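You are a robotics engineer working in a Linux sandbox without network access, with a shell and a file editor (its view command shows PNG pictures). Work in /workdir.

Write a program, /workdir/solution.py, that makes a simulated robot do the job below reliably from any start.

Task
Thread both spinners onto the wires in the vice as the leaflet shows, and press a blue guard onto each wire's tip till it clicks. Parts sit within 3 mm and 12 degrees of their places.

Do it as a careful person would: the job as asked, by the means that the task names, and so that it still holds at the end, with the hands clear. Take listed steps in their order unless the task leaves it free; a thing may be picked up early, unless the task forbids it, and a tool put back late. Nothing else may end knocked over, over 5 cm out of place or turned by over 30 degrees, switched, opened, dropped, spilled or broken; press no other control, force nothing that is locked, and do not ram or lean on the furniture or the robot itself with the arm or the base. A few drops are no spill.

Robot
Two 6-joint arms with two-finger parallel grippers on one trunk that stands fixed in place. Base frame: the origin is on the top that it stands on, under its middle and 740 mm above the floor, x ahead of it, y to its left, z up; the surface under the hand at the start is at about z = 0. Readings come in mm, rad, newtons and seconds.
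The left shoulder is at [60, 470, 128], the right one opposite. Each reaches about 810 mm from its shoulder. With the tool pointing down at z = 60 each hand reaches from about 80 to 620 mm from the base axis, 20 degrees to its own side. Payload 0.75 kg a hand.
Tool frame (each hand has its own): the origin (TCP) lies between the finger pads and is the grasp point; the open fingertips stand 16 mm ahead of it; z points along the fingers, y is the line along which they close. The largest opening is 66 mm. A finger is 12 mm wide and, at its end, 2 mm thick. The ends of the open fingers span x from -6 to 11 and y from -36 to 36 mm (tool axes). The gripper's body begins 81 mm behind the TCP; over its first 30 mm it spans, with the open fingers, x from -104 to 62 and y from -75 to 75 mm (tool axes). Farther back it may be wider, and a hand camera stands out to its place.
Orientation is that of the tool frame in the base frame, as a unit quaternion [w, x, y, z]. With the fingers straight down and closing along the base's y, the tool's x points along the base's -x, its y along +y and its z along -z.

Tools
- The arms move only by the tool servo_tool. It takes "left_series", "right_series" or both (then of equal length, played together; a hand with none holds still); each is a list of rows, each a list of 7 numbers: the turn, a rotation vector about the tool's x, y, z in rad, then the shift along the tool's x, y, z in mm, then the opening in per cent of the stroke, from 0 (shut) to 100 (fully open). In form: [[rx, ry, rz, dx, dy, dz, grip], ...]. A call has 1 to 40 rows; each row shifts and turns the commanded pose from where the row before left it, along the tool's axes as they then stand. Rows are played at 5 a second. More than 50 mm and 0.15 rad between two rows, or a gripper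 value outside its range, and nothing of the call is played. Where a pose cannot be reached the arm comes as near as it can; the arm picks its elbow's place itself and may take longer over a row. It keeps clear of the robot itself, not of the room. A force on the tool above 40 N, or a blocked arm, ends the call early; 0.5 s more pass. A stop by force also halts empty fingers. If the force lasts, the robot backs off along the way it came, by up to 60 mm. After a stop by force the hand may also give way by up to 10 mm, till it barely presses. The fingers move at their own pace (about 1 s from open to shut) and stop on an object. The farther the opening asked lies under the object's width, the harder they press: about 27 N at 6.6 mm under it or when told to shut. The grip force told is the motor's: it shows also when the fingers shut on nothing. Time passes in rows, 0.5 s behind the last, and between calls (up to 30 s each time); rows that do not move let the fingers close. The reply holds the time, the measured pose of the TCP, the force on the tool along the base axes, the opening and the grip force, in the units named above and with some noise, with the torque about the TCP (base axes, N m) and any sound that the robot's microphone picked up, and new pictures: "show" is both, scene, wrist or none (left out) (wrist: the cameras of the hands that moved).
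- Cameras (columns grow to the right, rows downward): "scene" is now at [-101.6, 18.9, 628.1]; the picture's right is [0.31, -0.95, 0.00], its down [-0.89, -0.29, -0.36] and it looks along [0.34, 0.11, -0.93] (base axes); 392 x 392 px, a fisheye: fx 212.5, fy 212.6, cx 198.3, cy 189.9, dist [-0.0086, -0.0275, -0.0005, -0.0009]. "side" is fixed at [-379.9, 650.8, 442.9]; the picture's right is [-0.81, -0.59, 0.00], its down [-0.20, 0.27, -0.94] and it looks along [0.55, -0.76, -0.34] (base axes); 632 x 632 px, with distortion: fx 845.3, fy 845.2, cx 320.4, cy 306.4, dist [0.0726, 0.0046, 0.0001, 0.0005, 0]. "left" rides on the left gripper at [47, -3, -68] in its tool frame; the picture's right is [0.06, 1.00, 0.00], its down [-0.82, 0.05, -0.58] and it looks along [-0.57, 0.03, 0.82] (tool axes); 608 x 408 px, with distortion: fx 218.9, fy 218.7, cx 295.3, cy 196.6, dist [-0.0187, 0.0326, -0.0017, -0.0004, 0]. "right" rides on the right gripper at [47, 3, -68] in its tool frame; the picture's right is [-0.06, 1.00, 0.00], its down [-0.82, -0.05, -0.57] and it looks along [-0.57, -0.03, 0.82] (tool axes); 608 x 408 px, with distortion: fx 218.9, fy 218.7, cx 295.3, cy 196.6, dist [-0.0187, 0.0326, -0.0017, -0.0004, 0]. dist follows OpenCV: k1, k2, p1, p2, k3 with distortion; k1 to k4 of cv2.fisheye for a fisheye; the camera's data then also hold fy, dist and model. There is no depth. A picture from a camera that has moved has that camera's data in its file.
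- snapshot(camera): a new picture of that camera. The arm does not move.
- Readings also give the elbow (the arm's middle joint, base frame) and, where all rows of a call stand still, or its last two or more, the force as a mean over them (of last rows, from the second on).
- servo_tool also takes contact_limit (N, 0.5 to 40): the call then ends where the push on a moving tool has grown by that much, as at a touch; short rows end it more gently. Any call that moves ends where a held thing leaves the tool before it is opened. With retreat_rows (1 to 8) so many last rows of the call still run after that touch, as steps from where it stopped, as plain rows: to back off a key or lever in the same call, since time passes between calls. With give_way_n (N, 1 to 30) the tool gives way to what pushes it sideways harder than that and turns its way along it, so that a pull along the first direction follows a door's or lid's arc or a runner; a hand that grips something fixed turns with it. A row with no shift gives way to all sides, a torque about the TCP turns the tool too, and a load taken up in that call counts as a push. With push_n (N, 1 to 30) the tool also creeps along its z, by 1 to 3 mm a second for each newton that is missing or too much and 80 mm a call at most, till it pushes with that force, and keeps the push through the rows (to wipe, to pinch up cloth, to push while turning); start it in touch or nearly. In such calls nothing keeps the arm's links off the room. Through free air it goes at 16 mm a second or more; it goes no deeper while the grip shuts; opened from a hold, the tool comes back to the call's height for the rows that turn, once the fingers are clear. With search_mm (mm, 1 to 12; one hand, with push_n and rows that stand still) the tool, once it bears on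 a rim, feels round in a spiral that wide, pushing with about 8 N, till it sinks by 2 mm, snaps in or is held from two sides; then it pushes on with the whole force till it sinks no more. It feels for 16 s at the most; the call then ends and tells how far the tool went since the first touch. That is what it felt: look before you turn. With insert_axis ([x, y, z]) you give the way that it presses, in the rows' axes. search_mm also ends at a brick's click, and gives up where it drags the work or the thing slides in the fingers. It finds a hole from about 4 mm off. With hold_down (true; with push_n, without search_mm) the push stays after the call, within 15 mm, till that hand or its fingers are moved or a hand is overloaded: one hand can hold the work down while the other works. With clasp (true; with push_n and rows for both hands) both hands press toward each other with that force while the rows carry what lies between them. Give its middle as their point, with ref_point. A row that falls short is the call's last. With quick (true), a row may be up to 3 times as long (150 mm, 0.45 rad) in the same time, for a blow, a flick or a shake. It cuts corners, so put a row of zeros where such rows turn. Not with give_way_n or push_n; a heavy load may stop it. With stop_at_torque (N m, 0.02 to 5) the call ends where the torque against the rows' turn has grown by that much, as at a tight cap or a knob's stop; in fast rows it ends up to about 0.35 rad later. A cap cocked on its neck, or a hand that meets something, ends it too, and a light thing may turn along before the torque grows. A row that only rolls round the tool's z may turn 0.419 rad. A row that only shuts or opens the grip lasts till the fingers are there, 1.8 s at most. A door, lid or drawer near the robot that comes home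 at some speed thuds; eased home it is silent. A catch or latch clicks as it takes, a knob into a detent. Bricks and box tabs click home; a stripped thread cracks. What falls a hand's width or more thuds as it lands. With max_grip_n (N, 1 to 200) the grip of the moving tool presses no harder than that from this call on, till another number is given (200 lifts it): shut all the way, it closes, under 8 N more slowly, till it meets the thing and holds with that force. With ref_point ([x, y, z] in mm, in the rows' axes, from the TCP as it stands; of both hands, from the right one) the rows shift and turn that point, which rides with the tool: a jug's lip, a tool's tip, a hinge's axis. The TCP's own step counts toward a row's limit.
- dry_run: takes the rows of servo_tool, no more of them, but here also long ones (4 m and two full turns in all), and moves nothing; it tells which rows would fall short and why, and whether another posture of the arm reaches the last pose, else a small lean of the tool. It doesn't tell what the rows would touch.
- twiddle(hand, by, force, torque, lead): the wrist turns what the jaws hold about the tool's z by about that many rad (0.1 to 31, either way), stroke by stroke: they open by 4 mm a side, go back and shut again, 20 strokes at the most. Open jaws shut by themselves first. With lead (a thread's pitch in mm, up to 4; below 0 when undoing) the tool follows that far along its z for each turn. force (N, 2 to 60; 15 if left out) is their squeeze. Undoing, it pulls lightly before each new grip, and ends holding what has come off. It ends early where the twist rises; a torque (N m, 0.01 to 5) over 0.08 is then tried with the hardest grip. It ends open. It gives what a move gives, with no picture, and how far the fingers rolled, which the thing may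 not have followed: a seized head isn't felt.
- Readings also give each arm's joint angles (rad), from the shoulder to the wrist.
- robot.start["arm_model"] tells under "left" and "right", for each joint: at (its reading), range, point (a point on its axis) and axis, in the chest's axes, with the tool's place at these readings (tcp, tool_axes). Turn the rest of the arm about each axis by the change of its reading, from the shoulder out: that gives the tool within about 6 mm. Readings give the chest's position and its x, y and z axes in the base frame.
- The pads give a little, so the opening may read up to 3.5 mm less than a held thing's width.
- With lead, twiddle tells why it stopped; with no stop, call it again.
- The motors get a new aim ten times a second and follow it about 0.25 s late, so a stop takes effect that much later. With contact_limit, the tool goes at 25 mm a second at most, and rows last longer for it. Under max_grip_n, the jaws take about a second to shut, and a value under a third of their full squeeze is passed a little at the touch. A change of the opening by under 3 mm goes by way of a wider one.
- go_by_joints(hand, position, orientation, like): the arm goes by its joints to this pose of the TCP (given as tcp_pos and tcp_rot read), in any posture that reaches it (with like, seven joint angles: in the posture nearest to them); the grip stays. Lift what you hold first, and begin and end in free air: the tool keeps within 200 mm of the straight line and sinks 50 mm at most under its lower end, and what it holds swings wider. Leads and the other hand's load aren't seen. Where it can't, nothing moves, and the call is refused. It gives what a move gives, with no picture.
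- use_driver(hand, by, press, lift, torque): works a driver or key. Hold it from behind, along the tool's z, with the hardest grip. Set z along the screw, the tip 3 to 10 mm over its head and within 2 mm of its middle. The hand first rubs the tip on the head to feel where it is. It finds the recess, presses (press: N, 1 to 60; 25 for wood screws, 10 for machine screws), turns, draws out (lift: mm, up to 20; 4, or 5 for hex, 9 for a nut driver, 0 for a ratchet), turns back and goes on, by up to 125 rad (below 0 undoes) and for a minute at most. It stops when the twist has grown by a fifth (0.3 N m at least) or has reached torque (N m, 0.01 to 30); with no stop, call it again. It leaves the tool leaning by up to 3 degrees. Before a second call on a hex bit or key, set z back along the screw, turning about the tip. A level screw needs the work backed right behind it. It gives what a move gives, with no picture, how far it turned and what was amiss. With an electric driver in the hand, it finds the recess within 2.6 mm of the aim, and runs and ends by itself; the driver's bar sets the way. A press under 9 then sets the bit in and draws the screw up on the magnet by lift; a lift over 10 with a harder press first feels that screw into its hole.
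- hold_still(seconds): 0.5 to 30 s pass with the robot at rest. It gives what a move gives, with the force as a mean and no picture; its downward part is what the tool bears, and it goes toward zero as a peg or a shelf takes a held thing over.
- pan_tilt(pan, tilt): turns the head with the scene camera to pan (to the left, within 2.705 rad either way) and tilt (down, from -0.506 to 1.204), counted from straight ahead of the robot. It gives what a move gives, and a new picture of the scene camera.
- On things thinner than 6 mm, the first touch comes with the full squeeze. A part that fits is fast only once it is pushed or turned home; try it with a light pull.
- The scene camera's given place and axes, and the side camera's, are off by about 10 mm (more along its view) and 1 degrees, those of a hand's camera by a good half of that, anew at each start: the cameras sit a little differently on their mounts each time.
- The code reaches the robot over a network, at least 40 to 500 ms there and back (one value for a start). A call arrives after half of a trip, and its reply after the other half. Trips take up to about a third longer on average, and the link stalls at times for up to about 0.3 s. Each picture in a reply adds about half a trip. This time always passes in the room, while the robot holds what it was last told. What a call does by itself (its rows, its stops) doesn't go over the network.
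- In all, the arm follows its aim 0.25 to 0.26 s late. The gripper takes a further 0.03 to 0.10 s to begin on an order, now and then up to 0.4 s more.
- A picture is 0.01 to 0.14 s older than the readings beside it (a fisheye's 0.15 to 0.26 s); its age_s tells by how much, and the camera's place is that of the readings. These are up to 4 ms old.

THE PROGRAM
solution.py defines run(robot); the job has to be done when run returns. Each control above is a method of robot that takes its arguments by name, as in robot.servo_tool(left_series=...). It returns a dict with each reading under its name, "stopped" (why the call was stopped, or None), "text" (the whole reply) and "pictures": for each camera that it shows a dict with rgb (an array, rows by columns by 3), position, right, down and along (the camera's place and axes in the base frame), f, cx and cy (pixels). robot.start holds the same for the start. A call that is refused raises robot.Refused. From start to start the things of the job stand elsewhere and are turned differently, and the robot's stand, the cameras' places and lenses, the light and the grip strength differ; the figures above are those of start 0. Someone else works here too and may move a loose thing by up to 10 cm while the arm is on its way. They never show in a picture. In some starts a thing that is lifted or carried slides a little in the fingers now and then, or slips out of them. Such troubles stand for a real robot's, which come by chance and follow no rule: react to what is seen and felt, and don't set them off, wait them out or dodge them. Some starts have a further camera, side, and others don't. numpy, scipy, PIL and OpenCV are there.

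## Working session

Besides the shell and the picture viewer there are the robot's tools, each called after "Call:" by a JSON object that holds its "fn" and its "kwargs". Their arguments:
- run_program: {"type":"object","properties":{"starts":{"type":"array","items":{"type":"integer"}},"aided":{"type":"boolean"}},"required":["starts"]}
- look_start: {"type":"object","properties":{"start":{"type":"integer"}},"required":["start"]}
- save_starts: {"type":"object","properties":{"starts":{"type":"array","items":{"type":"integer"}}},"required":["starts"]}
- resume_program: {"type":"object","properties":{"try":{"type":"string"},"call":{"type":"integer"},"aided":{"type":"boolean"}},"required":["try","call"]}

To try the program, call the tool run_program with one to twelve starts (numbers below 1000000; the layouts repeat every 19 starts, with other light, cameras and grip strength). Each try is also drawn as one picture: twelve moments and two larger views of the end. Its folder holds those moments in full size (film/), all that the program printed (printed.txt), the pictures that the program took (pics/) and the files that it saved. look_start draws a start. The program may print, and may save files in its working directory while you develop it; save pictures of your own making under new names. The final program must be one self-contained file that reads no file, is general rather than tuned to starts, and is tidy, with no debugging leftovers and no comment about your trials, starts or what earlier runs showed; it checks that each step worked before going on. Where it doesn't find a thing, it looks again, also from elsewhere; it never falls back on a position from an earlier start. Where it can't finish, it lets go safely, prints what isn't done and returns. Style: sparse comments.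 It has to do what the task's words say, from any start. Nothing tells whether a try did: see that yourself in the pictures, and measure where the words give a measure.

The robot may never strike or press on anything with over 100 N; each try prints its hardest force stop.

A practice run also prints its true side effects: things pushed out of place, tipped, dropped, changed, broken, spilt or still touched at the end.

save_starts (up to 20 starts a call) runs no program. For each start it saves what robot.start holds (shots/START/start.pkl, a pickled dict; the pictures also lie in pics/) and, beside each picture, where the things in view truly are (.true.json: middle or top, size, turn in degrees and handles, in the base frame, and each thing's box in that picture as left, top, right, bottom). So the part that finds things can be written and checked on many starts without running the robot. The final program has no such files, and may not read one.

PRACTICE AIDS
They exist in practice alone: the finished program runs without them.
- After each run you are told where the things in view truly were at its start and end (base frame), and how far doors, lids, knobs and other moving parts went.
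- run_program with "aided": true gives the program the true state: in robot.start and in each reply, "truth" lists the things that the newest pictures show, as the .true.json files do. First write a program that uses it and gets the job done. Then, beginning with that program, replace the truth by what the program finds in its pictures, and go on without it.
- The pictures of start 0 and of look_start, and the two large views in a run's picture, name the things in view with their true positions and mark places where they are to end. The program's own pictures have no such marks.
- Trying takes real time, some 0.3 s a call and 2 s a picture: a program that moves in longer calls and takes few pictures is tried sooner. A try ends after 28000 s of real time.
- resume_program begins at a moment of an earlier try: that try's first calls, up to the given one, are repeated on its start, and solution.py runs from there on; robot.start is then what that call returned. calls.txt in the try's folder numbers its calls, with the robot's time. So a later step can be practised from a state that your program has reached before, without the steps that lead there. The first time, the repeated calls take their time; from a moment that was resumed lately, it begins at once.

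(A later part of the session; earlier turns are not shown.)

```bash
cd /workdir; cat src/a_geom.py src/b_view.py src/c_arm.py
```

```text
"""Thread two fishing spinners on the wires of the vice and cap them with the blue guards."""
import re
from contextlib import contextmanager, suppress

import cv2
import numpy as np
from scipy.ndimage import median_filter
from scipy.spatial.transform import Rotation

EX, EY, EZ = np.eye(3)
DEG = np.pi / 180


class Trouble(Exception):
    """A step that didn't work and has to be planned anew."""


def rot(v):
    return cv2.Rodrigues(np.asarray(v, float))[0]


def rotvec(R):
    return Rotation.from_matrix(R).as_rotvec()


def unit(v):
    v = np.asarray(v, float)
    return v / (np.linalg.norm(v, axis=-1, keepdims=True) + 1e-12)


def across(vector, up=EZ):
    return np.linalg.norm(vector - (vector @ up) * up)


def frame(R=np.eye(3), p=(0, 0, 0)):
    T = np.eye(4)
    T[:3, :3], T[:3, 3] = R, p
    return T


def inverse(T):
    return frame(T[:3, :3].T, -T[:3, :3].T @ T[:3, 3])


def carry(T, points):
    return np.asarray(points, float) @ T[:3, :3].T + T[:3, 3]


def nudge(T, d):
    """T shifted by d[:3] and turned about its own origin by d[3:], both in the outer axes."""
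    return frame(rot(d[3:6]) @ T[:3, :3], T[:3, 3] + d[:3])


def gap(A, B):
    return np.r_[A[:3, 3] - B[:3, 3], rotvec(A[:3, :3] @ B[:3, :3].T)]


def turned(R, spread):
    """Covariance of a pose whose spreads are given along the axes R."""
    both = np.kron(np.eye(2), R)
    return both @ np.diag(np.square(spread)) @ both.T


def heading_of(T):
    return np.arctan2(T[1, 0], T[0, 0])


def tool_axes(heading, lean):
    """Tool pointing down with its camera toward `heading`; a positive lean lifts the camera's side."""
    return rot(EZ * heading) @ rot(-EY * lean) @ np.diag([1.0, -1.0, -1.0])


class View:
    """A picture with its lens and the camera's pose T in the kit's frame."""

    def __init__(self, picture, T):
        self.rgb = cv2.GaussianBlur(np.asarray(picture['rgb'], np.float32), (0, 0), 0.5)
        self.size = np.array(self.rgb.shape[1::-1])
        self.f = np.array([picture['f'], picture.get('fy', picture['f'])])
        self.c = np.array([picture['cx'], picture['cy']])
        self.dist = np.array(picture.get('dist', np.zeros(5)), float)
        self.fisheye = picture.get('model') == 'fisheye'
        self.T = T
        self.hidden = np.zeros(self.rgb.shape[:2], np.uint8)

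    @property
    def eye(self):
        return self.T[:3, 3]

    def local(self, points):
        return (np.asarray(points, float) - self.eye) @ self.T[:3, :3]

    def project(self, points):
        P, k = self.local(points), self.dist
        if self.fisheye:
            r = np.hypot(P[..., 0], P[..., 1]) + 1e-9
            a = np.arctan2(r, P[..., 2])
            return P[..., :2] * (a * np.polyval([*k[3::-1], 1], a * a) / r)[..., None] * self.f + self.c
        z = np.maximum(P[..., 2], np.hypot(P[..., 0], P[..., 1]) / 2.5 + 1e-6)
        x, y = P[..., 0] / z, P[..., 1] / z
        r2 = x * x + y * y
        g = 1 + r2 * (k[0] + r2 * (k[1] + r2 * k[4]))
        return np.stack([x * g + 2 * k[2] * x * y + k[3] * (r2 + 2 * x * x),
                         y * g + 2 * k[3] * x * y + k[2] * (r2 + 2 * y * y)], -1) * self.f + self.c

    def shows(self, pixels, margin=3):
        uv = np.asarray(pixels)
        i = np.clip(np.round(uv), 0, self.size - 1).astype(int)
        return np.all((uv >= margin) & (uv <= self.size - 1 - margin), -1) & (self.hidden[i[..., 1], i[..., 0]] == 0)

    def hull(self, vertices):
        """Indices of the vertices that make up the outline of a convex body, clockwise in the picture."""
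        P = self.local(vertices)
        return cv2.convexHull((P[:, :2] / np.maximum(P[:, 2:], 1)).astype(np.float32), returnPoints=False)[:, 0]

    def paint(self, mask, vertices, margin=0):
        ring = vertices[self.hull(vertices)]
        ring = np.linspace(ring, np.roll(ring, -1, 0), 6, endpoint=False, axis=1).reshape(-1, 3)
        polygon = [np.round(self.project(ring) * 16).astype(np.int32)]
        cv2.fillPoly(mask, polygon, 1, shift=4)
        if margin:
            cv2.polylines(mask, polygon, True, 1, 2 * margin, shift=4)
        return mask


def sample(image, pixels):
    uv = np.asarray(pixels, np.float32)
    flat = uv.reshape(-1, uv.shape[-2], 2) if uv.ndim > 2 else uv[None]
    out = cv2.remap(image, flat, None, cv2.INTER_LINEAR, borderMode=cv2.BORDER_REPLICATE)
    return out.reshape(uv.shape[:-1] + image.shape[2:])


def camera_frame(picture):
    axes = np.array([picture['right'], picture['down'], picture['along']], float).T
    return frame(Rotation.from_matrix(axes).as_matrix(), picture['position'])


def ramp(x, low, high):
    return np.clip((x - low) / (high - low), 0, 1)


def outline(view, vertices, spacing=2.0):
    """Points and tangents along the outline of a convex body."""
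    ring = vertices[view.hull(vertices)]
    ring = np.vstack([ring, ring[:1]])
    along = np.r_[0, np.cumsum(np.linalg.norm(np.diff(view.project(ring), axis=0), axis=1) + 1e-6)]
    at = np.linspace(0, along[-1], int(np.clip(along[-1] / spacing, 8, 300)), endpoint=False)
    i = np.searchsorted(along, at, 'right') - 1
    side = ring[i + 1] - ring[i]
    return ring[i] + side * ((at - along[i]) / (along[i + 1] - along[i]))[:, None], unit(side)


def line(a, b, spacing):
    count = int(np.linalg.norm(np.subtract(b, a)) / spacing) + 1
    points = np.linspace(a, b, 2 * count + 1)[1::2]
    return points, np.tile(unit(np.subtract(b, a)), (count, 1))


class Edges:
    """Steps in a picture across outline points (inside on the tangent's right), rated by cue(inner, outer)."""

    def __init__(self, view, points, tangents, cue, reach, weight=1.0):
        uv = view.project(points)
        seen = view.shows(uv)
        self.points, uv = points[seen], uv[seen]
        self.count, self.weight, self.uv = len(uv), weight, uv
        if not self.count:
            return
        along = unit(view.project(self.points + 0.05 * tangents[seen]) - uv)
        self.normal = along[:, ::-1] * [1, -1]
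        self.slope = np.einsum('nij,nj->ni', view.project(self.points[:, None] + 0.05 * np.eye(3)) - uv[:, None],
                               self.normal) / 0.05
        steps = np.arange(-reach - 2, reach + 2.1, 0.5)
        across = uv[:, None] + steps[:, None] * self.normal[:, None]
        colour = sum(sample(view.rgb, across + k * along[:, None]) for k in (-0.8, 0, 0.8)) / 3
        rise = np.linalg.norm(colour[:, 2:] - colour[:, :-2], axis=-1)[:, 2:-2]
        before, here, after = rise[:, :-2], rise[:, 1:-1], rise[:, 2:]
        peak = (here > before) & (here >= after) & view.shows(across[:, 4:-4], 2)
        self.offset = steps[4:-4] + 0.25 * (before - after) / np.minimum(before + after - 2 * here, -1e-6) * peak
        inner, outer = np.log(colour[:, :-8] + 12), np.log(colour[:, 8:] + 12)
        sharp = here / (np.linalg.norm(colour[:, 4:-4], axis=-1) + 40)
        self.strength = peak * ramp(sharp, 0.015, 0.09) * cue(inner, outer)
        best = np.argsort(-self.strength, axis=1)[:, :6]
        self.offset, self.strength = (np.take_along_axis(a, best, 1) for a in (self.offset, self.strength))

    def motion(self, centre):
        """Change of the offsets when the points shift, and turn about the centre."""
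        return np.hstack([self.slope, np.cross(self.points - centre, self.slope)])


def settle(groups, rates, start, stiffness, widths):
    """Step that lays the outlines on their edges, against a prior that is `start` away; also its information and fit."""
    J = np.vstack(rates)
    offset, strength = np.vstack([g.offset for g in groups]), np.vstack([g.strength for g in groups])
    weight = np.concatenate([np.full(g.count, g.weight) for g in groups])
    step = np.zeros(J.shape[1])
    for width in widths:
        near = strength * np.exp(-0.5 * ((offset - (J @ step)[:, None]) / width) ** 2)
        total = near.sum(1)
        w = weight * total / (total + 0.15) / (1.5 * width) ** 2
        information = J.T @ (J * w[:, None])
        step = np.linalg.solve(information + stiffness, J.T @ (w * (near * offset).sum(1) / (total + 1e-9)) + stiffness @ start)
    return step, information, near.max(1)


def narrowing(reach):
    return np.geomspace(max(reach / 2, 0.8), max(reach / 8, 0.7), 7)


UPPER, FOREARM, HAND = np.array([59.55, 0, 300]), 300, 200
LOW = np.array([-2.6, -0.9, 0.4, -2.9, 0.25, -2.97])
HIGH = np.array([2.6, 1.17, 2.9, 2.9, 2.13, 2.97])
FRICTION = np.array([4.5, 12, 11, 4.5, 4.5, 6]) / 1000
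LEVERS = np.array([2, 2, 2, 1, 1, 0.5])
OPEN, FINGERTIP, PINCH = 66.0, 15.2, np.array([3.2, 0, 11.5])


def spin(axis, angle):
    c, s = np.cos(angle), np.sin(angle)
    i, j = (axis + 1) % 3, (axis + 2) % 3
    R = np.zeros(np.shape(angle) + (3, 3))
    R[..., axis, axis], R[..., i, i], R[..., j, j], R[..., j, i], R[..., i, j] = 1, c, c, s, -s
    return R


def links(q):
    """Axes of the six links and the places of elbow, wrist and TCP from the shoulder, for one posture or many."""
    axes = [spin(2, q[..., 0])]
    for j, axis in enumerate((1, 1, 2, 1, 2), 1):
        axes.append(axes[-1] @ spin(axis, q[..., j]))
    elbow = axes[1] @ UPPER
    wrist = elbow + FOREARM * axes[2][..., 2]
    return axes, elbow, wrist, wrist + HAND * axes[5][..., 2]


def forward(q):
    axes, _, _, tcp = links(q)
    return frame(axes[5], tcp)


def jacobian(q):
    axes, elbow, wrist, tcp = links(q)
    turn = np.array([R[:, axis] for R, axis in zip(axes, (2, 1, 1, 2, 1, 2))])
    lever = tcp - np.array([0 * tcp, 0 * tcp, elbow, wrist, wrist, wrist])
    return np.vstack([np.cross(turn, lever).T, turn.T])


def backward(T):
    """The elbow-up posture for a pose of the TCP from the shoulder; None if it is out of reach."""
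    w = T[:3, 3] - HAND * T[:3, 2]
    reach, upper, crank = np.linalg.norm(w), np.linalg.norm(UPPER), np.arctan2(UPPER[0], UPPER[2])
    if not 100 < reach < upper + FOREARM - 1:
        return None
    pan = np.arctan2(w[1], w[0])
    lift = np.arctan2(np.hypot(*w[:2]), w[2]) - np.arccos((upper ** 2 + reach ** 2 - FOREARM ** 2) / (2 * upper * reach))
    bend = np.pi - np.arccos((upper ** 2 + FOREARM ** 2 - reach ** 2) / (2 * upper * FOREARM))
    R = (spin(2, pan) @ spin(1, lift + bend)).T @ T[:3, :3]
    return np.array([pan, lift - crank, bend + crank, np.arctan2(R[1, 2], R[0, 2]),
                     np.arccos(np.clip(R[2, 2], -1, 1)), np.arctan2(R[2, 1], -R[2, 0])])


def hand_balls(opening):
    """Spheres (x, y, z, radius) that cover the gripper, in its tool frame."""
    balls = [[0, 0, -92, 22], [-8, 0, -118, 38], [-50, 0, -118, 22], [-85, 0, -113, 32], [52, 0, -80, 17],
             [30, 0, -110, 25], [0, 0, -160, 40], [0, 0, -200, 42]]
    for side in (-1, 1):
        balls += [[0, side * y, -90, 21] for y in (30, 62)]
        balls += [[x, side * (opening / 2 + y), z, r] for x, y, z, r in (
            (0, 1.3, 13.2, 2), (3.3, 1.3, 13.2, 2), (6.6, 1.3, 13.2, 2), (-0.5, 3, 7, 4), (6.5, 3, 7, 4),
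            (-2.5, 5, -1, 5.5), (7, 5, -1, 5.5), (-5, 8, -12, 8), (7, 8, -12, 8), (0, 14, -30, 19),
            (0, 22, -50, 27), (0, 22, -72, 24))]
    return np.array(balls, float)


def stride(postures, pace=1.0):
    """Postures along straight lines in joint space, no farther apart than a row may go."""
    out = [postures[0]]
    for a, b in zip(postures, postures[1:]):
        axes, _, _, tcp = links(np.linspace(a, b, 9))
        turn = np.linalg.norm(np.diff(axes[5], axis=0), axis=(1, 2)).max() / np.sqrt(2)
        need = 8 * max(np.linalg.norm(np.diff(tcp, axis=0), axis=1).max() / 44, turn / 0.135)
        out += list(np.linspace(a, b, int(max(need, np.abs(b - a).max() / 0.16) / pace) + 2)[1:])
    return np.array(out)


def finger(side, opening):
    """Corners of a finger's tapering end, and of the block at its root."""
    tip = np.array([[8.3, 0, 0], [-1.6, 0, 0], [-1.6, 1.7, 0], [8.3, 1.7, 0]]) + FINGERTIP * EZ
    taper = np.array([[0.2, 0.1, -1], [-0.36, 0.1, -1], [-0.36, 0.44, -1], [0.2, 0.44, -1]])
    root = [(x, y, z) for x in (-26, 20) for y, z in ((4, -33), (36, -38), (4, -62), (50, -62))]
    return [(np.array(p) + [0, opening / 2, 0]) * [1, side, 1] for p in (np.vstack([tip, tip + 62 * taper]), root)]


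def fit_mount(view, mount):
    """The camera's pose on the gripper, from the outline of the open fingers."""
    sides = []
    for side in (-1, 1):
        c = finger(side, OPEN)[0]
        for a, b in ((c[3] + (c[7] - c[3]) * 0.5, c[3]), (c[0], c[1]), (c[1], c[1] + (c[5] - c[1]) * 0.5)):
            points, tangents = line(a + unit(b - a), b - unit(b - a), 0.8)
            sides.append((points, -side * tangents))
    view.T = mount
    for reach in (40, 30, 16, 8, 4, 3):
        edges = Edges(view, *map(np.vstack, zip(*sides)), dark_to_light, reach)
        step, _, fit = settle([edges], [-edges.motion(view.eye)], gap(mount, view.T),
                              np.diag(np.array([4, 4, 4, 0.004, 0.004, 0.004]) ** -2.0), narrowing(reach))
        view.T = nudge(view.T, step)
    return view.T, fit.mean()
```

```bash
cd /workdir; cat src/d_kit.py src/e_parts.py
```

```text
BOARD, BOARD_TOP = np.array([104.6, 309.7]), 9
VICE, VICE_TOP = np.array([[-84.6, -84.5], [-15.6, 84.5]]), 37.4
PEGS = np.array([(u, v) for u in (-29, 23, 75) for v in (-140, 140, 200)]
                + [(-29, -200), (23, -200), (23, -260), (75, -225), (23, 260), (75, 260)], float)
BEAD_Z, COLLET_TOP = 22, 67


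def lathe(profile, count=24):
    """Vertices of a body turned about z from (radius, height) pairs."""
    a = np.arange(count) * 2 * np.pi / count
    return np.vstack([np.c_[r * np.cos(a), r * np.sin(a), np.full(count, z)] for r, z in profile])


BEAD = lathe([(np.sqrt(6.35 ** 2 - z * z), z) for z in np.linspace(-5, 5, 9)])
COLLAR = lathe([(12, 39.5), (12, 45)], 32)
WIRES = {'long': np.array([-50, 50, 193.0]), 'short': np.array([-50, -50, 173.3])}


def warmth(c):
    return c[..., 0] - c[..., 2]


def any_step(inner, outer):
    return ramp(np.linalg.norm(inner - outer, axis=-1), 0.08, 0.35)


def wood_to_bench(inner, outer):
    return ramp(warmth(inner) - warmth(outer), 0.1, 0.3) * ramp(outer[..., 2] - inner[..., 2], -0.3, -0.1)


def top_to_side(inner, outer):
    return ramp(inner[..., 0] - outer[..., 0], 0.1, 0.3) * ramp(warmth(inner), 0.35, 0.55)


def vice_to_wood(inner, outer):
    return ramp(outer[..., 0] - inner[..., 0], 0.3, 0.6) * ramp(warmth(outer) - warmth(inner), 0.0, 0.2)


def dark_to_light(inner, outer):
    return ramp((outer - inner).mean(-1), 0.15, 0.5) * ramp(inner.mean(-1), 4.7, 4.3)


def tinted(channel):
    def cue(inner, outer):
        step = inner - outer
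        return ramp(step[..., channel] - step.mean(-1), 0.04, 0.15)
    return cue


def top_sides(view, low, high, z):
    """The four top edges of a box, each with whether the side below it faces the camera."""
    corners = np.array([[low[0], low[1], z], [low[0], high[1], z], [high[0], high[1], z], [high[0], low[1], z]], float)
    for a, b in zip(corners, np.roll(corners, -1, 0)):
        yield a, b, np.cross(EZ, b - a) @ (view.eye - a) > 0


def landmarks(view, reach, beads):
    groups = []
    for a, b, facing in top_sides(view, -BOARD, BOARD, BOARD_TOP):
        groups.append(Edges(view, *line(a, b, 4), top_to_side if facing else wood_to_bench, reach, 0.5 if facing else 1))
    for a, b, facing in top_sides(view, *VICE, VICE_TOP):
        if not facing:
            groups.append(Edges(view, *line(a + 4 * unit(b - a), b - 4 * unit(b - a), 3), vice_to_wood, reach))
        elif reach > 8:
            groups.append(Edges(view, *line(a - 28 * EZ, b - 28 * EZ, 3), vice_to_wood, reach))
    for channel, tip in enumerate(WIRES.values()):
        groups.append(Edges(view, *outline(view, COLLAR + tip * [1, 1, 0]), tinted(channel), reach))
    if reach < 8:
        groups += [Edges(view, *outline(view, BEAD + place), any_step, reach) for place in beads]
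    return [g for g in groups if g.count]


def locate(view, stiffness, reaches, beads=()):
    """Correct the camera's pose by the kit's edges; gives the information gained and the number of matches."""
    guess, information, matched = view.T, np.zeros((6, 6)), 0
    for reach in reaches:
        groups = landmarks(view, reach, beads)
        if groups:
            step, information, fit = settle(groups, [-g.motion(view.eye) for g in groups], gap(guess, view.T),
                                            stiffness, narrowing(reach))
            view.T, matched = nudge(view.T, step), fit.sum()
    return information, matched


def find_kit(picture):
    """The robot's base frame as seen from the kit, by the head camera; None if the board doesn't show."""
    view, cell, best, found = View(picture, camera_frame(picture)), 5, 0.4, None
    u, v = np.mgrid[-150:151:cell, -355:356:cell]
    pattern = np.where((abs(u) < BOARD[0]) & (abs(v) < BOARD[1]), 1, -1).astype(np.float32)
    pattern[(u > VICE[0, 0]) & (u < VICE[1, 0]) & (abs(v) < VICE[1, 1])] = -1.5
    u, v = np.mgrid[-330:331:cell, -600:601:cell]
    for yaw in np.arange(-24, 25, 2) * DEG:
        trial = frame(rot(EZ * yaw), [280, 0, 0])
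        colour = np.log(sample(view.rgb, view.project(carry(trial, np.dstack([u, v, 0 * u + BOARD_TOP])))) + 12)
        match = cv2.matchTemplate(warmth(colour) + 0.5 * colour[..., 0], pattern, cv2.TM_CCOEFF_NORMED)
        _, score, _, (j, i) = cv2.minMaxLoc(match)
        if score > best:
            best, found = score, trial @ frame(p=[u[i, j] + 150, v[i, j] + 355, 0])
    if found is None:
        return None
    head = view.T
    view.T = inverse(found) @ head
    locate(view, np.diag(np.array([12, 12, 12, 0.02, 0.02, 0.03]) ** -2.0), (10, 5, 3))
    kit = head @ inverse(view.T)
    return inverse(frame(rot(EZ * rotvec(kit[:3, :3])[2]), kit[:3, 3] * [1, 1, 0]))


class Shape:
    """A kind of part about its middle, the bore along z: convex pieces, the ends that show a hole, and other rings."""

    def __init__(self, profile, polar=False, holes=(-1, 1), creases=(), wings=False):
        self.profile, self.polar, self.holes, self.creases, self.wings = np.array(profile, float), polar, holes, creases, wings
        self.radius, self.half = self.profile.max(0)
        self.pieces = [lathe(profile, 32)]
        inset = max(self.half - 0.7 * self.radius, 0)
        self.rods = [(-inset * EZ, inset * EZ, self.radius + 0.3)]
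        if wings:
            x = [4.5, 7, 10, 13, 16, 19, 21.5, 23.5, 24.4]
            wide = [1.7, 3.6, 5.2, 6.05, 6.46, 6.2, 5.1, 3, 0.5]
            wing = carry(frame(rot(EX * PITCH)), [(a, s * b, z) for a, b in zip(x, wide) for s in (-1, 1) for z in (-0.4, 0.4)])
            self.pieces += [wing, wing * [-1, -1, 1]]
            self.rods += [(s * 14 * EX, s * 19 * EX, 5.6) for s in (-1, 1)] + [(-12 * EX, 12 * EX, 3)]
        self.vertices = np.vstack(self.pieces)

    def resting(self, R, place):
        return frame(R, [*place[:2], floor_at(place) - (self.vertices @ R[2]).min()])

    def attitudes(self, headings):
        """The ways in which it may rest on a level surface."""
        if self.wings:
            return [rot(EZ * h) @ rot(EX * roll) for h in headings for roll in (0, 0.6, -0.6, 1.6)]
        tilts = (1.75, -1.75) if self.polar else (1.57,) if self.half > self.radius else (0.8, 1.57, 2.35)
        return [np.eye(3), rot(EX * np.pi)][:1 + self.polar] + [rot(EZ * h) @ rot(EY * t) for h in headings for t in tilts]


def barrel(half):
    return Shape([(6.95 - 2.7 * t * t, half * t) for t in np.linspace(-1, 1, 9)])


PITCH, BORE = 0.585, 2.7
SHAPES = {'bead': Shape([(np.sqrt(6.4 ** 2 - z * z), z) for z in np.linspace(-5, 5, 9)], creases=[(1.7, -3.5), (1.7, 3.5)]),
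          'sleeve': Shape([(4.6, -9), (5, -8.5), (5, 8.5), (4.6, 9)]), 'brass body': barrel(13), 'silver body': barrel(10),
          'bell': Shape([(8.8, -6.5), (8.8, -4), (8.5, -1), (7.6, 2), (6.1, 4.7), (4, 6.5)], polar=True),
          'blade': Shape([(4.65, -6), (4.65, 6)], wings=True),
          'guard': Shape([(5.7, -8), (6, 0), (6, 5), (3.7, 8)], polar=True, holes=(-1,), creases=[(6, 4.9)])}
HUES = {'red': (1.15, 0.35), 'orange': (0.92, 1.16), 'yellow': (0.31, 1.7), 'brass': (0.41, 1.15), 'green': (-0.3, 0.8),
        'blue': (-0.22, -0.4), 'white': (0.17, 0.25), 'black': (0.25, 0.33), 'silver': (0.21, 0.33)}
LEAFLET = [('red sleeve', 'green sleeve'), ('black bead', 'white bead'), ('brass body', 'silver body'),
           ('yellow bead', 'orange bead'), ('brass bell', 'yellow bead'), ('red bead', 'brass blade'),
           ('silver blade', 'black bead'), ('red bead', 'blue guard'), ('blue guard',)]


def hue(colour):
    return colour[..., :2] - colour[..., 1:]


def upright(T):
    return abs(T[2, 2]) > 0.99


def squared(grip, half):
    """A grip as it will be once the wire has rolled the part straight between the pads, about its lower hole."""
    bore = grip[:3, 2]
    R = rot(unit(np.cross(bore, bore * [1, 0, 1])) * np.arcsin(abs(bore[1]))) @ grip[:3, :3]
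    return frame(R, carry(grip, -half * EZ) + half * R[:, 2])


class Part:
    """T is its pose in the kit's frame while it rests, `grip` its pose in the tool frame while it is held."""

    def __init__(self, name):
        self.name, (self.colour, self.kind) = name, name.split()
        self.shape = SHAPES.get(name) or SHAPES[self.kind]
        self.T, self.grip, self.taken, self.on_peg = None, None, None, False
        self.views, self.last_seen, self.inspected, self.lay, self.failed_grasps = [], np.zeros(3), False, np.eye(3), []

    def rods(self):
        return [(carry(self.T, a), carry(self.T, b), r) for a, b, r in self.shape.rods]

    def balls(self):
        return np.array([[*carry(self.grip, p), r] for a, b, r in self.shape.rods for p in np.linspace(a, b, 3)])

    def cue(self, inner, outer):
        step = ramp(np.linalg.norm(inner - outer, axis=-1), 0.05, 0.25)
        if self.colour == 'silver' or self.colour in ('white', 'black') and self.grip is not None:
            return step
        if self.colour == 'black':
            return ramp((outer - inner).mean(-1), 0.08, 0.35)
        if self.colour == 'white':
            return np.maximum(ramp((inner - outer)[..., 2], 0.03, 0.2), 0.3 * step)
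        toward = (unit(HUES[self.colour] - hue(outer)) * hue(inner - outer)).sum(-1)
        return np.maximum(ramp(toward, 0.03, 0.22), 0.2 * step)

    def edges(self, view, T, reach):
        pieces, groups = [carry(T, piece) for piece in self.shape.pieces], []
        rings = [view.project(piece[view.hull(piece)]) for piece in pieces] if self.shape.wings else []
        for i, piece in enumerate(pieces):
            points, tangents = outline(view, piece, 1.5)
            free = np.ones(len(points), bool)
            for ring in rings[:i] + rings[i + 1:]:
                side, to = np.roll(ring, -1, 0) - ring, view.project(points)[:, None] - ring
                free &= (side[:, 0] * to[..., 1] - side[:, 1] * to[..., 0]).min(1) < 0
            groups.append(Edges(view, points[free], tangents[free], self.cue, reach))
        distance = np.linalg.norm(view.eye - T[:3, 3])
        close, circle = distance < 135, lathe([(1, 0)], 20 if distance < 135 else 10) @ T[:3, :3].T
        for end, face in zip((-1, 1), self.shape.profile[[0, -1]]):
            normal = end * T[:3, 2]
            facing = unit(view.eye - carry(T, face[1] * EZ)) @ normal
            rims = [(BORE, face[1])] * (end in self.shape.holes) + [face] * bool(close or self.colour in ('silver', 'brass'))
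            rims += [(r, z) for r, z in self.shape.creases if z * end > 0 and facing > 0.75 and distance < 170]
            if reach <= 4 and facing > 0.35:
                groups += [Edges(view, carry(T, z * EZ) + r * circle, np.cross(circle, normal), any_step, min(reach, 3))
                           for r, z in rims]
        return [g for g in groups if g.count]

    def fit(self, views, guess, spread, reaches, T=None):
        """The pose that lays the part on its edges in the views, the share of them that match, and its covariance."""
        stiffness = np.linalg.inv(spread) if np.ndim(spread) == 2 else np.diag(np.asarray(spread, float) ** -2)
        T, share, information = guess if T is None else T, 0, 0
        for reach in reaches:
            groups = [g for view in views for g in self.edges(view, T, reach)]
            if sum(g.count for g in groups) < 12:
                return T, 0, np.linalg.inv(stiffness)
            step, information, match = settle(groups, [g.motion(T[:3, 3]) for g in groups], gap(guess, T), stiffness,
                                              narrowing(reach))
            T, share = nudge(T, step), match.mean()
        return T, share, np.linalg.inv(stiffness + information)

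    def lose(self, reason):
        self.T, self.grip, self.on_peg = None, None, False
        raise Trouble('the %s %s' % (self.name, reason))

    def recheck(self, view, loose):
        """The pose of the resting part as this picture has it."""
        T, share, _ = self.fit([view], self.T, [loose, loose, 0.3, 0.01, 0.01, 0.02], (10, 6, 4, 3))
        note('recheck', self.name, share, gap(T, self.T), int(view.matched))
        if share < 0.28:
            self.lose('is no longer where it was')
        return T

    def in_hand(self, view, knocked=False):
        """The pose of the held part from the holder's picture; it may have slid, and a bead or a knocked part turned."""
        view.hidden[:] = 0
        expected, closing = view.tool @ self.taken, view.tool[:3, 1]
        side = unit(np.cross(closing, expected[:3, 3] - view.eye))
        axes = np.c_[side, closing, np.cross(side, closing)]

        def best(spread, reaches, starts):
            return max((self.fit([view], expected, turned(axes, spread), reaches, nudge(expected, np.kron(np.eye(2), axes) @ start))
                        for start in np.array(starts, float)), key=lambda found: found[1])[:2]

        T, share = best([0.6, 0.3, 0.6, 0.02, 0.04, 0.02], (4, 4, 3), [np.zeros(6)])
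        note('held', self.name, share, gap(inverse(view.tool) @ T, self.taken), int(view.matched))
        others = [(*best([3, 0.4, 2, 0.02, 0.03, 0.02], (8, 4, 4, 3), [[x, 0, 0, 0, 0, 0] for x in (0, -3, 3, -6, 6)]), 0.1)]
        if self.kind == 'bead':
            rolls = [[0, 0, 0, a, b, 0] for a in np.linspace(-0.45, 0.45, 7) for b in (0, -0.3, 0.3)[:1 + 2 * knocked]]
            others.append((*best([1, 0.3, 0.7, 0.3, 0.25 if knocked else 0.04, 0.1], (4, 3, 3), rolls), 0.02))
        else:
            turns = [[x, 0, 0, 0, b, 0] for x in (0, -2.5, 2.5) for b in (0, -0.2, 0.2, -0.4, 0.4)]
            others.append((*best([2.5, 0.4, 1.5, 0.03, 0.25, 0.03], (4, 4, 3, 3), turns), 0.06 if knocked else 0.2))
        moved, better, handicap = max(others, key=lambda other: other[1] - other[2])
        if better - handicap > share:
            note('  SLID', better, handicap, gap(inverse(view.tool) @ moved, self.taken))
            T, self.taken = moved, inverse(view.tool) @ moved
        self.grip = inverse(view.tool) @ T
        return T

    def tint(self, views, T):
        """The colour that the views show where the part would be."""
        colours = [np.zeros((0, 3))]
        for view in views:
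            inside = np.zeros_like(view.hidden)
            for piece in self.shape.pieces:
                view.paint(inside, carry(T, piece))
            colours.append(view.rgb[(cv2.erode(inside, None) > 0) & (view.hidden == 0)])
        colours = np.vstack(colours)
        return np.log(np.median(colours, 0) + 12) if len(colours) else np.zeros(3)

    def takes(self, colour):
        """Whether a colour can be this part's."""
        off = {name: np.linalg.norm((hue(colour) - h) * [1.5, 1]) for name, h in HUES.items()}
        return off[self.colour] < min(off.values()) + (0.3 if self.colour in ('brass', 'yellow') else 0.15)

    def matches(self, views, T):
        """The stricter test for a fitted pose: brass in the shade is nearly grey, but still yellowish."""
        colour = self.tint(views, T)
        return self.takes(colour) and not (self.colour in ('silver', 'white', 'black') and hue(colour) @ [-1, 1] > 0.32)

    def rest(self, views, starts, reaches, loose=4.0):
        """The best of some resting poses, fitted to the views, with its share of matching edges."""
        found = []
        for T in starts:
            level = upright(T)
            spread = [loose, loose, 0.4, 0.01, 0.01, 0.3 if self.shape.wings else 0.01] if level else [loose, loose, 1.5, 0.2, 0.2, 0.3]
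            for _ in range(1 + level):
                T, share, _ = self.fit(views, T, spread, reaches)
            found.append((T, share + 0.03 * (level and T[2, 2] > 0)))
        note('  rest', self.name, [(round(float(f[1]), 2), int(np.degrees(np.arccos(np.clip(f[0][2, 2], -1, 1))))) for f in sorted(found, key=lambda f: -f[1])[:4]]) if loose < 4 else 0
        return max(found, key=lambda f: f[1])

    def examine(self, views):
        """How the part rests, from new close views; tried from all its attitudes, and once more if that moves it."""
        T, shape = self.T, self.shape
        for _ in range(3):
            headings = heading_of(T) + np.array([0, -0.25, 0.25]) if shape.wings else np.arange(6) * np.pi / 6
            starts = [T] + [shape.resting(R, T[:3, 3]) for R in shape.attitudes(headings)]
            T, share = self.rest((views + self.views)[:4], starts, (8, 4, 3, 3), 2)
            if np.linalg.norm((T - starts[0])[:3, 3]) < 1.5:
                break
        return T, share
```

```bash
cd /workdir; cat src/f_room.py src/g_hand.py src/h_survey.py
```

```text
def to_rods(points, a, b, radius):
    """Distance from each point to the nearest of some capsules."""
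    d = b - a
    length = (d * d).sum(-1) + 1e-9
    along = points @ d.T - (a * d).sum(-1)
    t = np.clip(along / length, 0, 1)
    square = (points * points).sum(-1)[..., None] - 2 * points @ a.T + (a * a).sum(-1) - t * (2 * along - t * length)
    return (np.sqrt(np.maximum(square, 0)) - radius).min(-1)


def to_box(points, low, high):
    return np.linalg.norm(points - np.clip(points, low, high), axis=-1)


def floor_at(point):
    if np.all((point[:2] > VICE[0]) & (point[:2] < VICE[1])):
        return VICE_TOP + 1
    return BOARD_TOP if np.all(np.abs(point[:2]) < BOARD) else 0


def askew(T):
    """How far a blade is turned from lying along the vice."""
    return heading_of(T) % np.pi - np.pi / 2


class Wire:
    def __init__(self, name):
        self.name, self.tip, self.stack = name, WIRES[name], []

    def seat(self, part):
        """The height of the part's middle when it is in its place."""
        below = self.stack[:self.stack.index(part)] if part in self.stack else self.stack
        return self.tip[2] if part.kind == 'guard' else COLLET_TOP + sum(2 * p.shape.half for p in below) + part.shape.half

    def at(self, z, R=np.eye(3)):
        return frame(R, [*self.tip[:2], z])

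    def rods(self):
        return [(self.at(60)[:3, 3], self.tip - EZ, 1.2)]


class Room:
    """What the arms must keep clear of, in the kit's frame."""

    def __init__(self, base, parts):
        self.base, self.parts, self.wires = base, parts, [Wire(name) for name in WIRES]
        self.leaflet, self.sounds = np.array([160.0, 0.0]), []

    def clicked(self):
        """A guard snaps as it takes and pops as it is pulled off."""
        return self.sounds[-1:] == ['snap']

    def rods(self, skip, fixed):
        rods = [([u, v, 9], [u, v, 13], 4.5) for u, v in PEGS] + [([u, v, 9], [u, v, 25], 1) for u, v in PEGS]
        rods += [([u, v, 38], [u, v, 56], 10.5) for u, v, _ in WIRES.values()]
        mast = ((0, 0, 0), (0, 0, 28), 54), ((0, 0, 40), (0, 0, 84), 35), ((0, 0, 90), (-125, 0, 600), 20)
        columns = [((60, y, 38), (60, y, 42), 126) for y in (-470, 470)]
        rods += [(carry(self.base, a), carry(self.base, b), r) for a, b, r in (*mast, *columns)]
        things = self.wires + [part for part in self.parts if part.T is not None and not fixed]
        rods += [rod for thing in things if thing not in skip for rod in thing.rods()]
        return [np.array(column, float) for column in zip(*rods)]

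    def distance(self, points, skip=(), fixed=False):
        u, v, z = np.moveaxis(points, -1, 0)
        ahead = self.leaflet[0] + self.leaflet[1] * v - u
        boxes = (([*-BOARD, -9], [*BOARD, BOARD_TOP]), ([*VICE[0], 0], [*VICE[1], VICE_TOP + 1]),
                 ([185, -620, 0], [500, -262, 100]), ([185, 232, 0], [500, 620, 85]),
                 ([50, -620, 0], [175, -465, 40]), ([55, 445, 0], [175, 620, 40]))
        return np.min([z, v + 600, 480 - u, 640 - z, to_rods(points, *self.rods(skip, fixed)),
                       *(to_box(points, *box) for box in boxes),
                       np.max([0.89 * ahead + 0.45 * z, z - 270, v - 220, -245 - v], 0)], 0)


# Errors of an arm: the pose of its base, the zeros of its joints, the pose of its tool.
DOUBT = np.diag(np.r_[15, 15, 2, 0.005, 0.006, 0.015, 0.01, 0.007, 0.008, 0.03, 0.03, 0.04,
                      0.5, 0.5, 0.7, 0.004, 0.004, 0.004] ** 2)


class Hand:
    """One arm with its gripper and camera; it learns the arm's errors from every picture of the kit."""

    def __init__(self, robot, name, room):
        self.robot, self.name, self.room, self.rng = robot, name, room, np.random.default_rng(1)
        s = 1 if name == 'right' else -1
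        self.sign, self.shoulder = np.array([s, 1, 1, s, 1, s]), np.array([60, -470 * s, 128.0])
        self.root = room.base @ frame(p=self.shoulder)
        self.errors, self.doubt = np.zeros(18), DOUBT
        self.mount = self.given_mount = inverse(self.read(robot.start)) @ camera_frame(robot.start['pictures'][name])
        self.rest = backward(frame(tool_axes(np.pi, 0), [210, 100 * s, 140]))
        self.aim, self.drift = self.q + sag(self.q), np.inf
        self.goal, self.lag, self.sense, self.rounds = np.zeros(6), np.zeros(6), np.ones(6), 0
        self.opening, self.load, self.other = OPEN, None, None

    def read(self, reply):
        w, x, y, z = reply[self.name + '_tcp_rot']
        T = frame(Rotation.from_quat([x, y, z, w]).as_matrix(), reply[self.name + '_tcp_pos'])
        q = np.delete(reply[self.name + '_joint angles'], 2) * self.sign
        weight = 1 / np.array([0.06] * 3 + [0.0008] * 3)
        miss = gap(frame(p=-self.shoulder) @ T, forward(q)) * weight
        self.q = q + np.linalg.lstsq(np.vstack([jacobian(q) * weight[:, None], np.eye(6) / 0.0004]),
                                     np.r_[miss, np.zeros(6)], rcond=None)[0]
        self.width = reply[self.name + '_width']
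        return T

    def pose(self, q=None, errors=None):
        q, e = self.q if q is None else q, self.errors if errors is None else errors
        return nudge(self.root, e[:6]) @ forward(q + e[6:12]) @ nudge(np.eye(4), e[12:])

    def posture(self, T):
        e = self.errors
        q = backward(inverse(nudge(self.root, e[:6])) @ T @ inverse(nudge(np.eye(4), e[12:])))
        if q is not None and all(np.all((a > LOW) & (a < HIGH)) for a in (q, q - e[6:12])):
            return q - e[6:12]
        return None

    def balls(self, postures, opening=None):
        """Centres and radii of spheres that cover the gripper, what it holds, and the arm."""
        axes, elbow, wrist, tcp = links(np.atleast_2d(postures) + self.errors[6:12])
        balls = hand_balls(opening or max(self.width, self.opening))
        if self.load and not opening:
            balls = np.vstack([balls, self.load.balls()])
        t = np.linspace(0, 1, 7)[:, None]
        centres = np.concatenate([tcp[:, None] + balls[:, :3] @ axes[5].transpose(0, 2, 1),
                                  elbow[:, None] * (1 - t) + wrist[:, None] * t,
                                  np.array([[0, 0, 230], [0, -35, 300], [0, 35, 300]]) @ axes[1].transpose(0, 2, 1)], 1)
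        return carry(nudge(self.root, self.errors[:6]), centres), np.r_[balls[:, 3], [36] * 10]

    def clearance(self, postures, opening=None, skip=(), alone=False, pad=3):
        """Free room round the arm at each posture; all that is bulkier than the fingers is padded."""
        centres, radii = self.balls(postures, opening)
        radii = radii + pad * (radii > 15)
        free = (self.room.distance(centres, skip) - radii).min(1)
        if not alone:
            theirs, sizes = self.other.balls(self.other.q)
            free = np.minimum(free, (to_rods(centres, theirs[0], theirs[0], sizes) - radii).min(1))
        folded = np.linalg.norm(centres[:, 3, None] - centres[:, -10:-4], axis=-1).min(1) < 55
        return np.where(folded, -1, free)

    def look(self, picture, q=None):
        """The picture as a view placed by the kit's edges; the arm's errors are learnt on the way."""
        q = self.q if q is None else q
        guess = self.pose(q) @ self.mount
        rates = np.array([gap(self.pose(q, self.errors + 1e-5 * e) @ self.mount, guess) for e in np.eye(18)]).T / 1e-5
        spread = rates @ self.doubt @ rates.T + np.diag(np.array([0.6] * 3 + [0.0025] * 3) ** 2)
        view = self.view(picture, guess, self.width)
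        blur = np.sqrt(np.trace(spread[:3, :3])) + 220 * np.sqrt(np.trace(spread[3:, 3:]))
        reaches = [r for r in (44, 30, 16, 8) if r < 2.5 * blur] + [4, 3]
        beads = [p.T[:3, 3] for p in self.room.parts if p.on_peg]
        information, view.matched = locate(view, np.linalg.inv(spread), reaches, beads)
        if view.matched > 30:
            gain = self.doubt @ rates.T
            self.errors = self.errors + gain @ np.linalg.solve(spread, gap(view.T, guess))
            self.doubt = self.doubt - gain @ np.linalg.solve(np.eye(6) + information @ spread, information) @ gain.T
        view.tool = view.T @ inverse(self.mount)
        view.slack = self.pose(q) @ inverse(view.tool)
        keep(T=view.T, tool=view.tool, q=q, hand=self.name, width=self.width, matched=view.matched, load=self.load and (self.load.name, self.load.grip), sum=int(np.sum(picture['rgb'], dtype=np.int64)))
        return view

    def view(self, picture, T, opening):
        view = View(picture, T)
        for side in (-1, 1):
            for piece in finger(side, opening):
                view.paint(view.hidden, carry(T @ inverse(self.mount), piece), 2)
        return view

    def snap(self):
        return self.look(self.play([], show=True)['pictures'][self.name])

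    def play(self, postures, show=False, wait=0):
        """Command the postures one after the other; gives the last reply."""
        poses = [forward(q) for q in stride([self.aim, *postures])]
        steps = [inverse(a) @ b for a, b in zip(poses, poses[1:])] + [np.eye(4)] * (wait + show)
        rows = [[*rotvec(T[:3, :3]).tolist(), *T[:3, 3].tolist(), float(100 * self.opening / OPEN)] for T in steps]
        self.drift += len(rows)
        while rows:
            last = {'show': 'wrist'} if show and len(rows) <= 40 else {}
            reply = self.robot.servo_tool(**{self.name + '_series': rows[:40]}, **last)
            rows = rows[40:]
            self.heed(reply)
        self.aim = postures[-1] if len(postures) else self.aim
        return reply

    def heed(self, reply):
        self.read(reply)
        self.other.read(reply)
        self.room.sounds += re.findall(r'\b(snap|pop)\b', reply['text'])
        faults = [reply['stopped']] if reply['stopped'] else re.findall('.*(?:out of reach|leant on).*', reply['text'])
        if faults:
            self.aim, self.drift = self.q + sag(self.q), np.inf
            raise Trouble(faults[0])

    def resync(self):
        """Make the commanded pose known again, by ordering the arm to where it is."""
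        T = forward(self.aim)
        x, y, z, w = Rotation.from_matrix(T[:3, :3]).as_quat().tolist()
        with suppress(self.robot.Refused):
            self.heed(self.robot.go_by_joints(hand=self.name, position=(T[:3, 3] + self.shoulder).tolist(),
                                              orientation=[w, x, y, z], like=np.insert(self.aim * self.sign, 2, 0).tolist()))
            self.drift = 0

    def lifted(self, q, height=250):
        T = self.pose(q)
        for rise in np.linspace(max(height - T[2, 3], 0), 0, 8):
            above = self.posture(frame(p=rise * EZ) @ T)
            if above is not None:
                return above
        return q

    def route(self, start, goal, margin, rounds):
        """Postures that lead from start to goal through free air, by plain ways or two random trees; else None."""
        ends, tips = self.clearance([start, goal]), links(np.array([start, goal]))[3]

        def follow(*way):
            path = stride(way, 0.35)
            room = (ends - 1.5 + 0.2 * np.linalg.norm(links(path)[3][:, None] - tips, axis=2)).min(1)
            blocked = np.r_[self.clearance(path) < np.minimum(margin, room), True]
            return path[max(np.argmax(blocked) - 1, 0)], blocked.sum() == 1

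        def grow(tree, target):
            branch = tree[np.argmin([np.abs(way[-1] - target) @ LEVERS for way in tree])]
            reached, free = follow(branch[-1], target)
            tree.append(branch + [reached if free else (branch[-1] + 3 * reached) / 4])
            return free

        a, b = self.lifted(start), self.lifted(goal)
        low_a, low_b = (self.lifted(q, self.pose(q)[2, 3] + 50) for q in (start, goal))
        for via in ([], [low_b], [low_a], [low_a, low_b], [b], [a], [a, b], [a, self.rest, b]):
            if follow(start, *via, goal)[1]:
                return [start, *via, goal]
        trees, known = ([[start]], [[goal]]), np.array([start, a, goal, b, self.rest])
        for i in range(rounds):
            grow(trees[i % 2], np.clip(self.rng.dirichlet([0.4] * 5) @ known + self.rng.normal(0, 0.35, 6), LOW, HIGH))
            if grow(trees[1 - i % 2], trees[i % 2][-1][-1]):
                ahead, way = trees[0][-1][1:] + trees[1][-1][-2::-1], [start]
                while ahead:
                    skip = next(j for j in reversed(range(len(ahead))) if j == 0 or follow(way[-1], ahead[j])[1])
                    way, ahead = way + [ahead[skip]], ahead[skip + 1:]
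                return way
        return None

    def travel(self, goal, show=False, margin=18):
        if self.drift == np.inf or self.drift > 400 and not self.load and self.clearance(self.q)[0] > 20:
            self.resync()
        start = self.aim - sag(self.aim)
        way = self.route(start, goal, margin, 0)
        if goal is not self.rest and (way is None or self.clearance(goal)[0] < margin) and self.other.park():
            way = None
        way = way or self.route(start, goal, margin, 150) or self.route(start, goal, margin / 2, 400)
        if way is None:
            raise Trouble('no free way for the %s arm' % self.name)
        path = stride(way)
        tight = self.clearance(path) < 12
        path = np.vstack([np.linspace(path[i], path[i + 1], 2 + 2 * tight[i:i + 2].any())[1:] for i in range(len(path) - 1)])
        reply = self.play([q + sag(q) for q in path], show)
        return self.look(reply['pictures'][self.name]) if show else reply

    def park(self):
        return np.abs(self.q - self.rest).max() > 0.1 and self.travel(self.rest)

    def reachable(self, T):
        q = self.posture(T)
        if q is None:
            raise Trouble('out of reach of the %s arm' % self.name)
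        return q

    def approach(self, target, up, tolerance, tries=7):
        """Come down onto a pose, again and again, till the command allows for the joints' friction."""
        goal = self.reachable(target)
        way = goal - self.reachable(frame(p=16 * up) @ target)
        if np.abs(goal - self.goal).max() > 0.03:
            self.sense, self.lag, self.rounds = np.where(way < 0, -1, 1), np.zeros(6), 0
        self.goal, drag = goal, self.sense * FRICTION
        for _ in range(tries):
            end = goal + sag(goal) + self.lag + drag
            top = end - self.sense * np.maximum(way * self.sense, 0.012) - 2 * drag
            self.play([(self.aim + top) / 2, top, *(top + t * (end - top) for t in (0, 0.45, 0.72, 0.87, 0.95, 1))], wait=1)
            miss = (self.pose() - target)[:3, 3]
            note('approach', miss, 1e3 * (goal - self.q))
            if across(miss, up) < tolerance and abs(miss @ up) < 1.5 + tolerance:
                return
            self.rounds += 1
            self.lag = self.lag + max(0.9 / self.rounds, 0.4) * np.clip(goal - self.q, -0.025, 0.025)
        if np.linalg.norm(miss) > 8:
            raise Trouble('the %s arm is held back' % self.name)

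    def glide(self, shift, step=4.0, show=False, wait=0):
        """Go on in a straight line from where the last approach or glide ended."""
        start, count = self.pose(self.goal), int(np.linalg.norm(shift) / step) + 1
        path = np.array([self.reachable(frame(p=shift * t) @ start) for t in np.linspace(0, 1, count + 1)])
        sense = np.clip(np.gradient(path, axis=0) * count / np.linalg.norm(shift) / 0.0003, -1, 1)
        bias = sense * FRICTION + np.maximum(sense * self.sense, 0) * self.lag
        self.goal = path[-1]
        return self.play([q + sag(q) + b for q, b in zip(path, bias)], show, wait)

    def grip(self, opening, push=0.0):
        """Move the fingers, with the joints' commands in the middle of their friction but for a share of their push."""
        easy = self.q + sag(self.q)
        self.play([easy + push * (self.aim - easy)])
        self.opening = opening
        self.play([], wait=1)
        self.goal, self.lag = self.q, np.zeros(6)

    def rise(self, height):
        """Go straight up from where the hand is, as far toward that height as the arm reaches."""
        self.goal, self.lag = self.q, np.zeros(6)
        shift = self.pose(self.lifted(self.q, height))[2, 3] - self.pose()[2, 3]
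        if shift > 2:
            self.glide(shift * EZ, 8)

    def vantage(self, point, slope, distance, seen_from=()):
        """A posture near the present one from which the open hand's camera sees a point, `slope` off the vertical."""
        options = []
        for azimuth in np.arange(0, 360, 20) * DEG:
            ray = rot(EZ * azimuth) @ rot(EY * slope) @ EZ
            alike = np.array([unit(eye - point) @ ray for eye in seen_from])
            if np.any(alike > 0.93):
                continue
            again = 3 * ramp(alike, 0.6, 1).sum()
            for turn, tilt in ((0, 0), (0, 0.35), (0.5, 0.2), (-0.5, 0.2), (np.pi, 0)):
                R = tool_axes(azimuth + turn, 0.85 + slope if turn == np.pi else 0.6 - slope + tilt)
                q = self.posture(frame(R, point + distance * ray - R @ self.mount[:3, 3]))
                if q is not None:
                    options.append((np.abs(q - self.q) @ LEVERS + again + abs(turn) % np.pi + tilt, q, ray))
        for _, q, ray in sorted(options, key=lambda option: option[0]):
            sight_line = point + np.linspace(25, distance, 20)[:, None] * ray
            if self.clearance(q, OPEN, alone=True)[0] > 14 and self.room.distance(sight_line).min() > 4:
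                return q
        return None


def sag(q):
    """What a command needs on top of a posture to bear the arm's weight."""
    return np.array([0, -3.4e-5 * np.hypot(*links(q)[2][:2]), -0.009, 0, 0, 0])


def calibrate(hand, shift):
    """Look at the kit from three postures, to learn the camera's mount and the arm's errors."""
    side, shots = np.sign(hand.shoulder[1]), []
    hand.errors, hand.doubt = np.zeros(18), DOUBT
    for u, v, heading, lean in ((-60, 230, 180, 0), (-60, 110, 180 - 50 * side, 5), (-20, 200, 180 + 50 * side, -5)):
        for back in np.linspace(0, 1, 6):
            place = np.array([u + shift, side * v, 260.0])
            goal = hand.posture(frame(tool_axes(heading * DEG, lean * DEG), place + back * (hand.pose(hand.rest)[:3, 3] - place)))
            if goal is not None and hand.clearance(goal)[0] > 35:
                hand.travel(goal, margin=35)
                shots.append((hand.play([], show=True)['pictures'][hand.name], hand.q))
                break
    bright = dict(shots[0][0], rgb=np.max([picture['rgb'] for picture, _ in shots], 0))
    hand.mount, fit = fit_mount(View(bright, hand.given_mount), hand.given_mount)
    views = [hand.look(*shot) for shot in shots]
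    note('calibrated', hand.name, fit, [int(v.matched) for v in views])
    return fit > 0.5 and min(view.matched for view in views) > 80


def sight(view, points):
    """How well a view shows things at these points, from 0 to 1."""
    ray = view.eye - points
    distance = np.linalg.norm(ray, axis=-1)
    over_vice = np.zeros(len(points), bool)
    for z in (20, VICE_TOP + 3):
        passing = points + ray * (np.maximum(z - points[:, 2], 0) / ray[:, 2])[:, None]
        over_vice |= np.all((passing[:, :2] > VICE[0] - 5) & (passing[:, :2] < VICE[1] + 5), 1) & (points[:, 2] < VICE_TOP)
    seen = np.all([view.shows(view.project(points + d), 8) for d in 12 * np.array([EX, -EX, EY, -EY])], 0)
    return seen * ~over_vice * ramp(distance, 380, 230) * ramp(ray[:, 2] / distance, 0.5, 0.8)


def plan_survey(hands, points, rng, most):
    """Postures whose pictures together show the points several times over."""
    options = []
    for hand in hands:
        probe = hand.view(hand.robot.start['pictures'][hand.name], hand.mount, OPEN)
        for _ in range(250):
            place = points[rng.integers(len(points))] * [1, 1, 0] + rng.normal(0, [70, 70, 0]) + rng.uniform(110, 230) * EZ
            toward = hand.root[:3, 3] - place
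            heading = np.arctan2(toward[1], toward[0]) + rng.uniform(-1.6, 1.6)
            q = hand.posture(frame(tool_axes(heading, rng.uniform(0, 0.45)), place))
            if q is not None and q[2] > 0.6 and hand.clearance(q, alone=True)[0] > 25:
                probe.T = hand.pose(q) @ hand.mount
                options.append((hand, q, sight(probe, points)))
    chosen, covered = [], np.zeros(len(points))
    while options and len(chosen) < most:
        gains = [(shown * 0.4 ** covered).mean() for _, _, shown in options]
        if max(gains) < 0.012:
            break
        hand, q, shown = options.pop(int(np.argmax(gains)))
        chosen.append((hand, q))
        covered += shown
    return chosen


def survey(hands, points, rng, most):
    chosen, views = plan_survey(hands, points, rng, most), []
    for hand in hands:
        todo, hand.opening = [q for h, q in chosen if h is hand], OPEN
        while todo:
            q = todo.pop(int(np.argmin([np.abs(q - hand.q) @ LEVERS for q in todo])))
            with suppress(Trouble):
                views.append(hand.travel(q, show=True))
    return views
```

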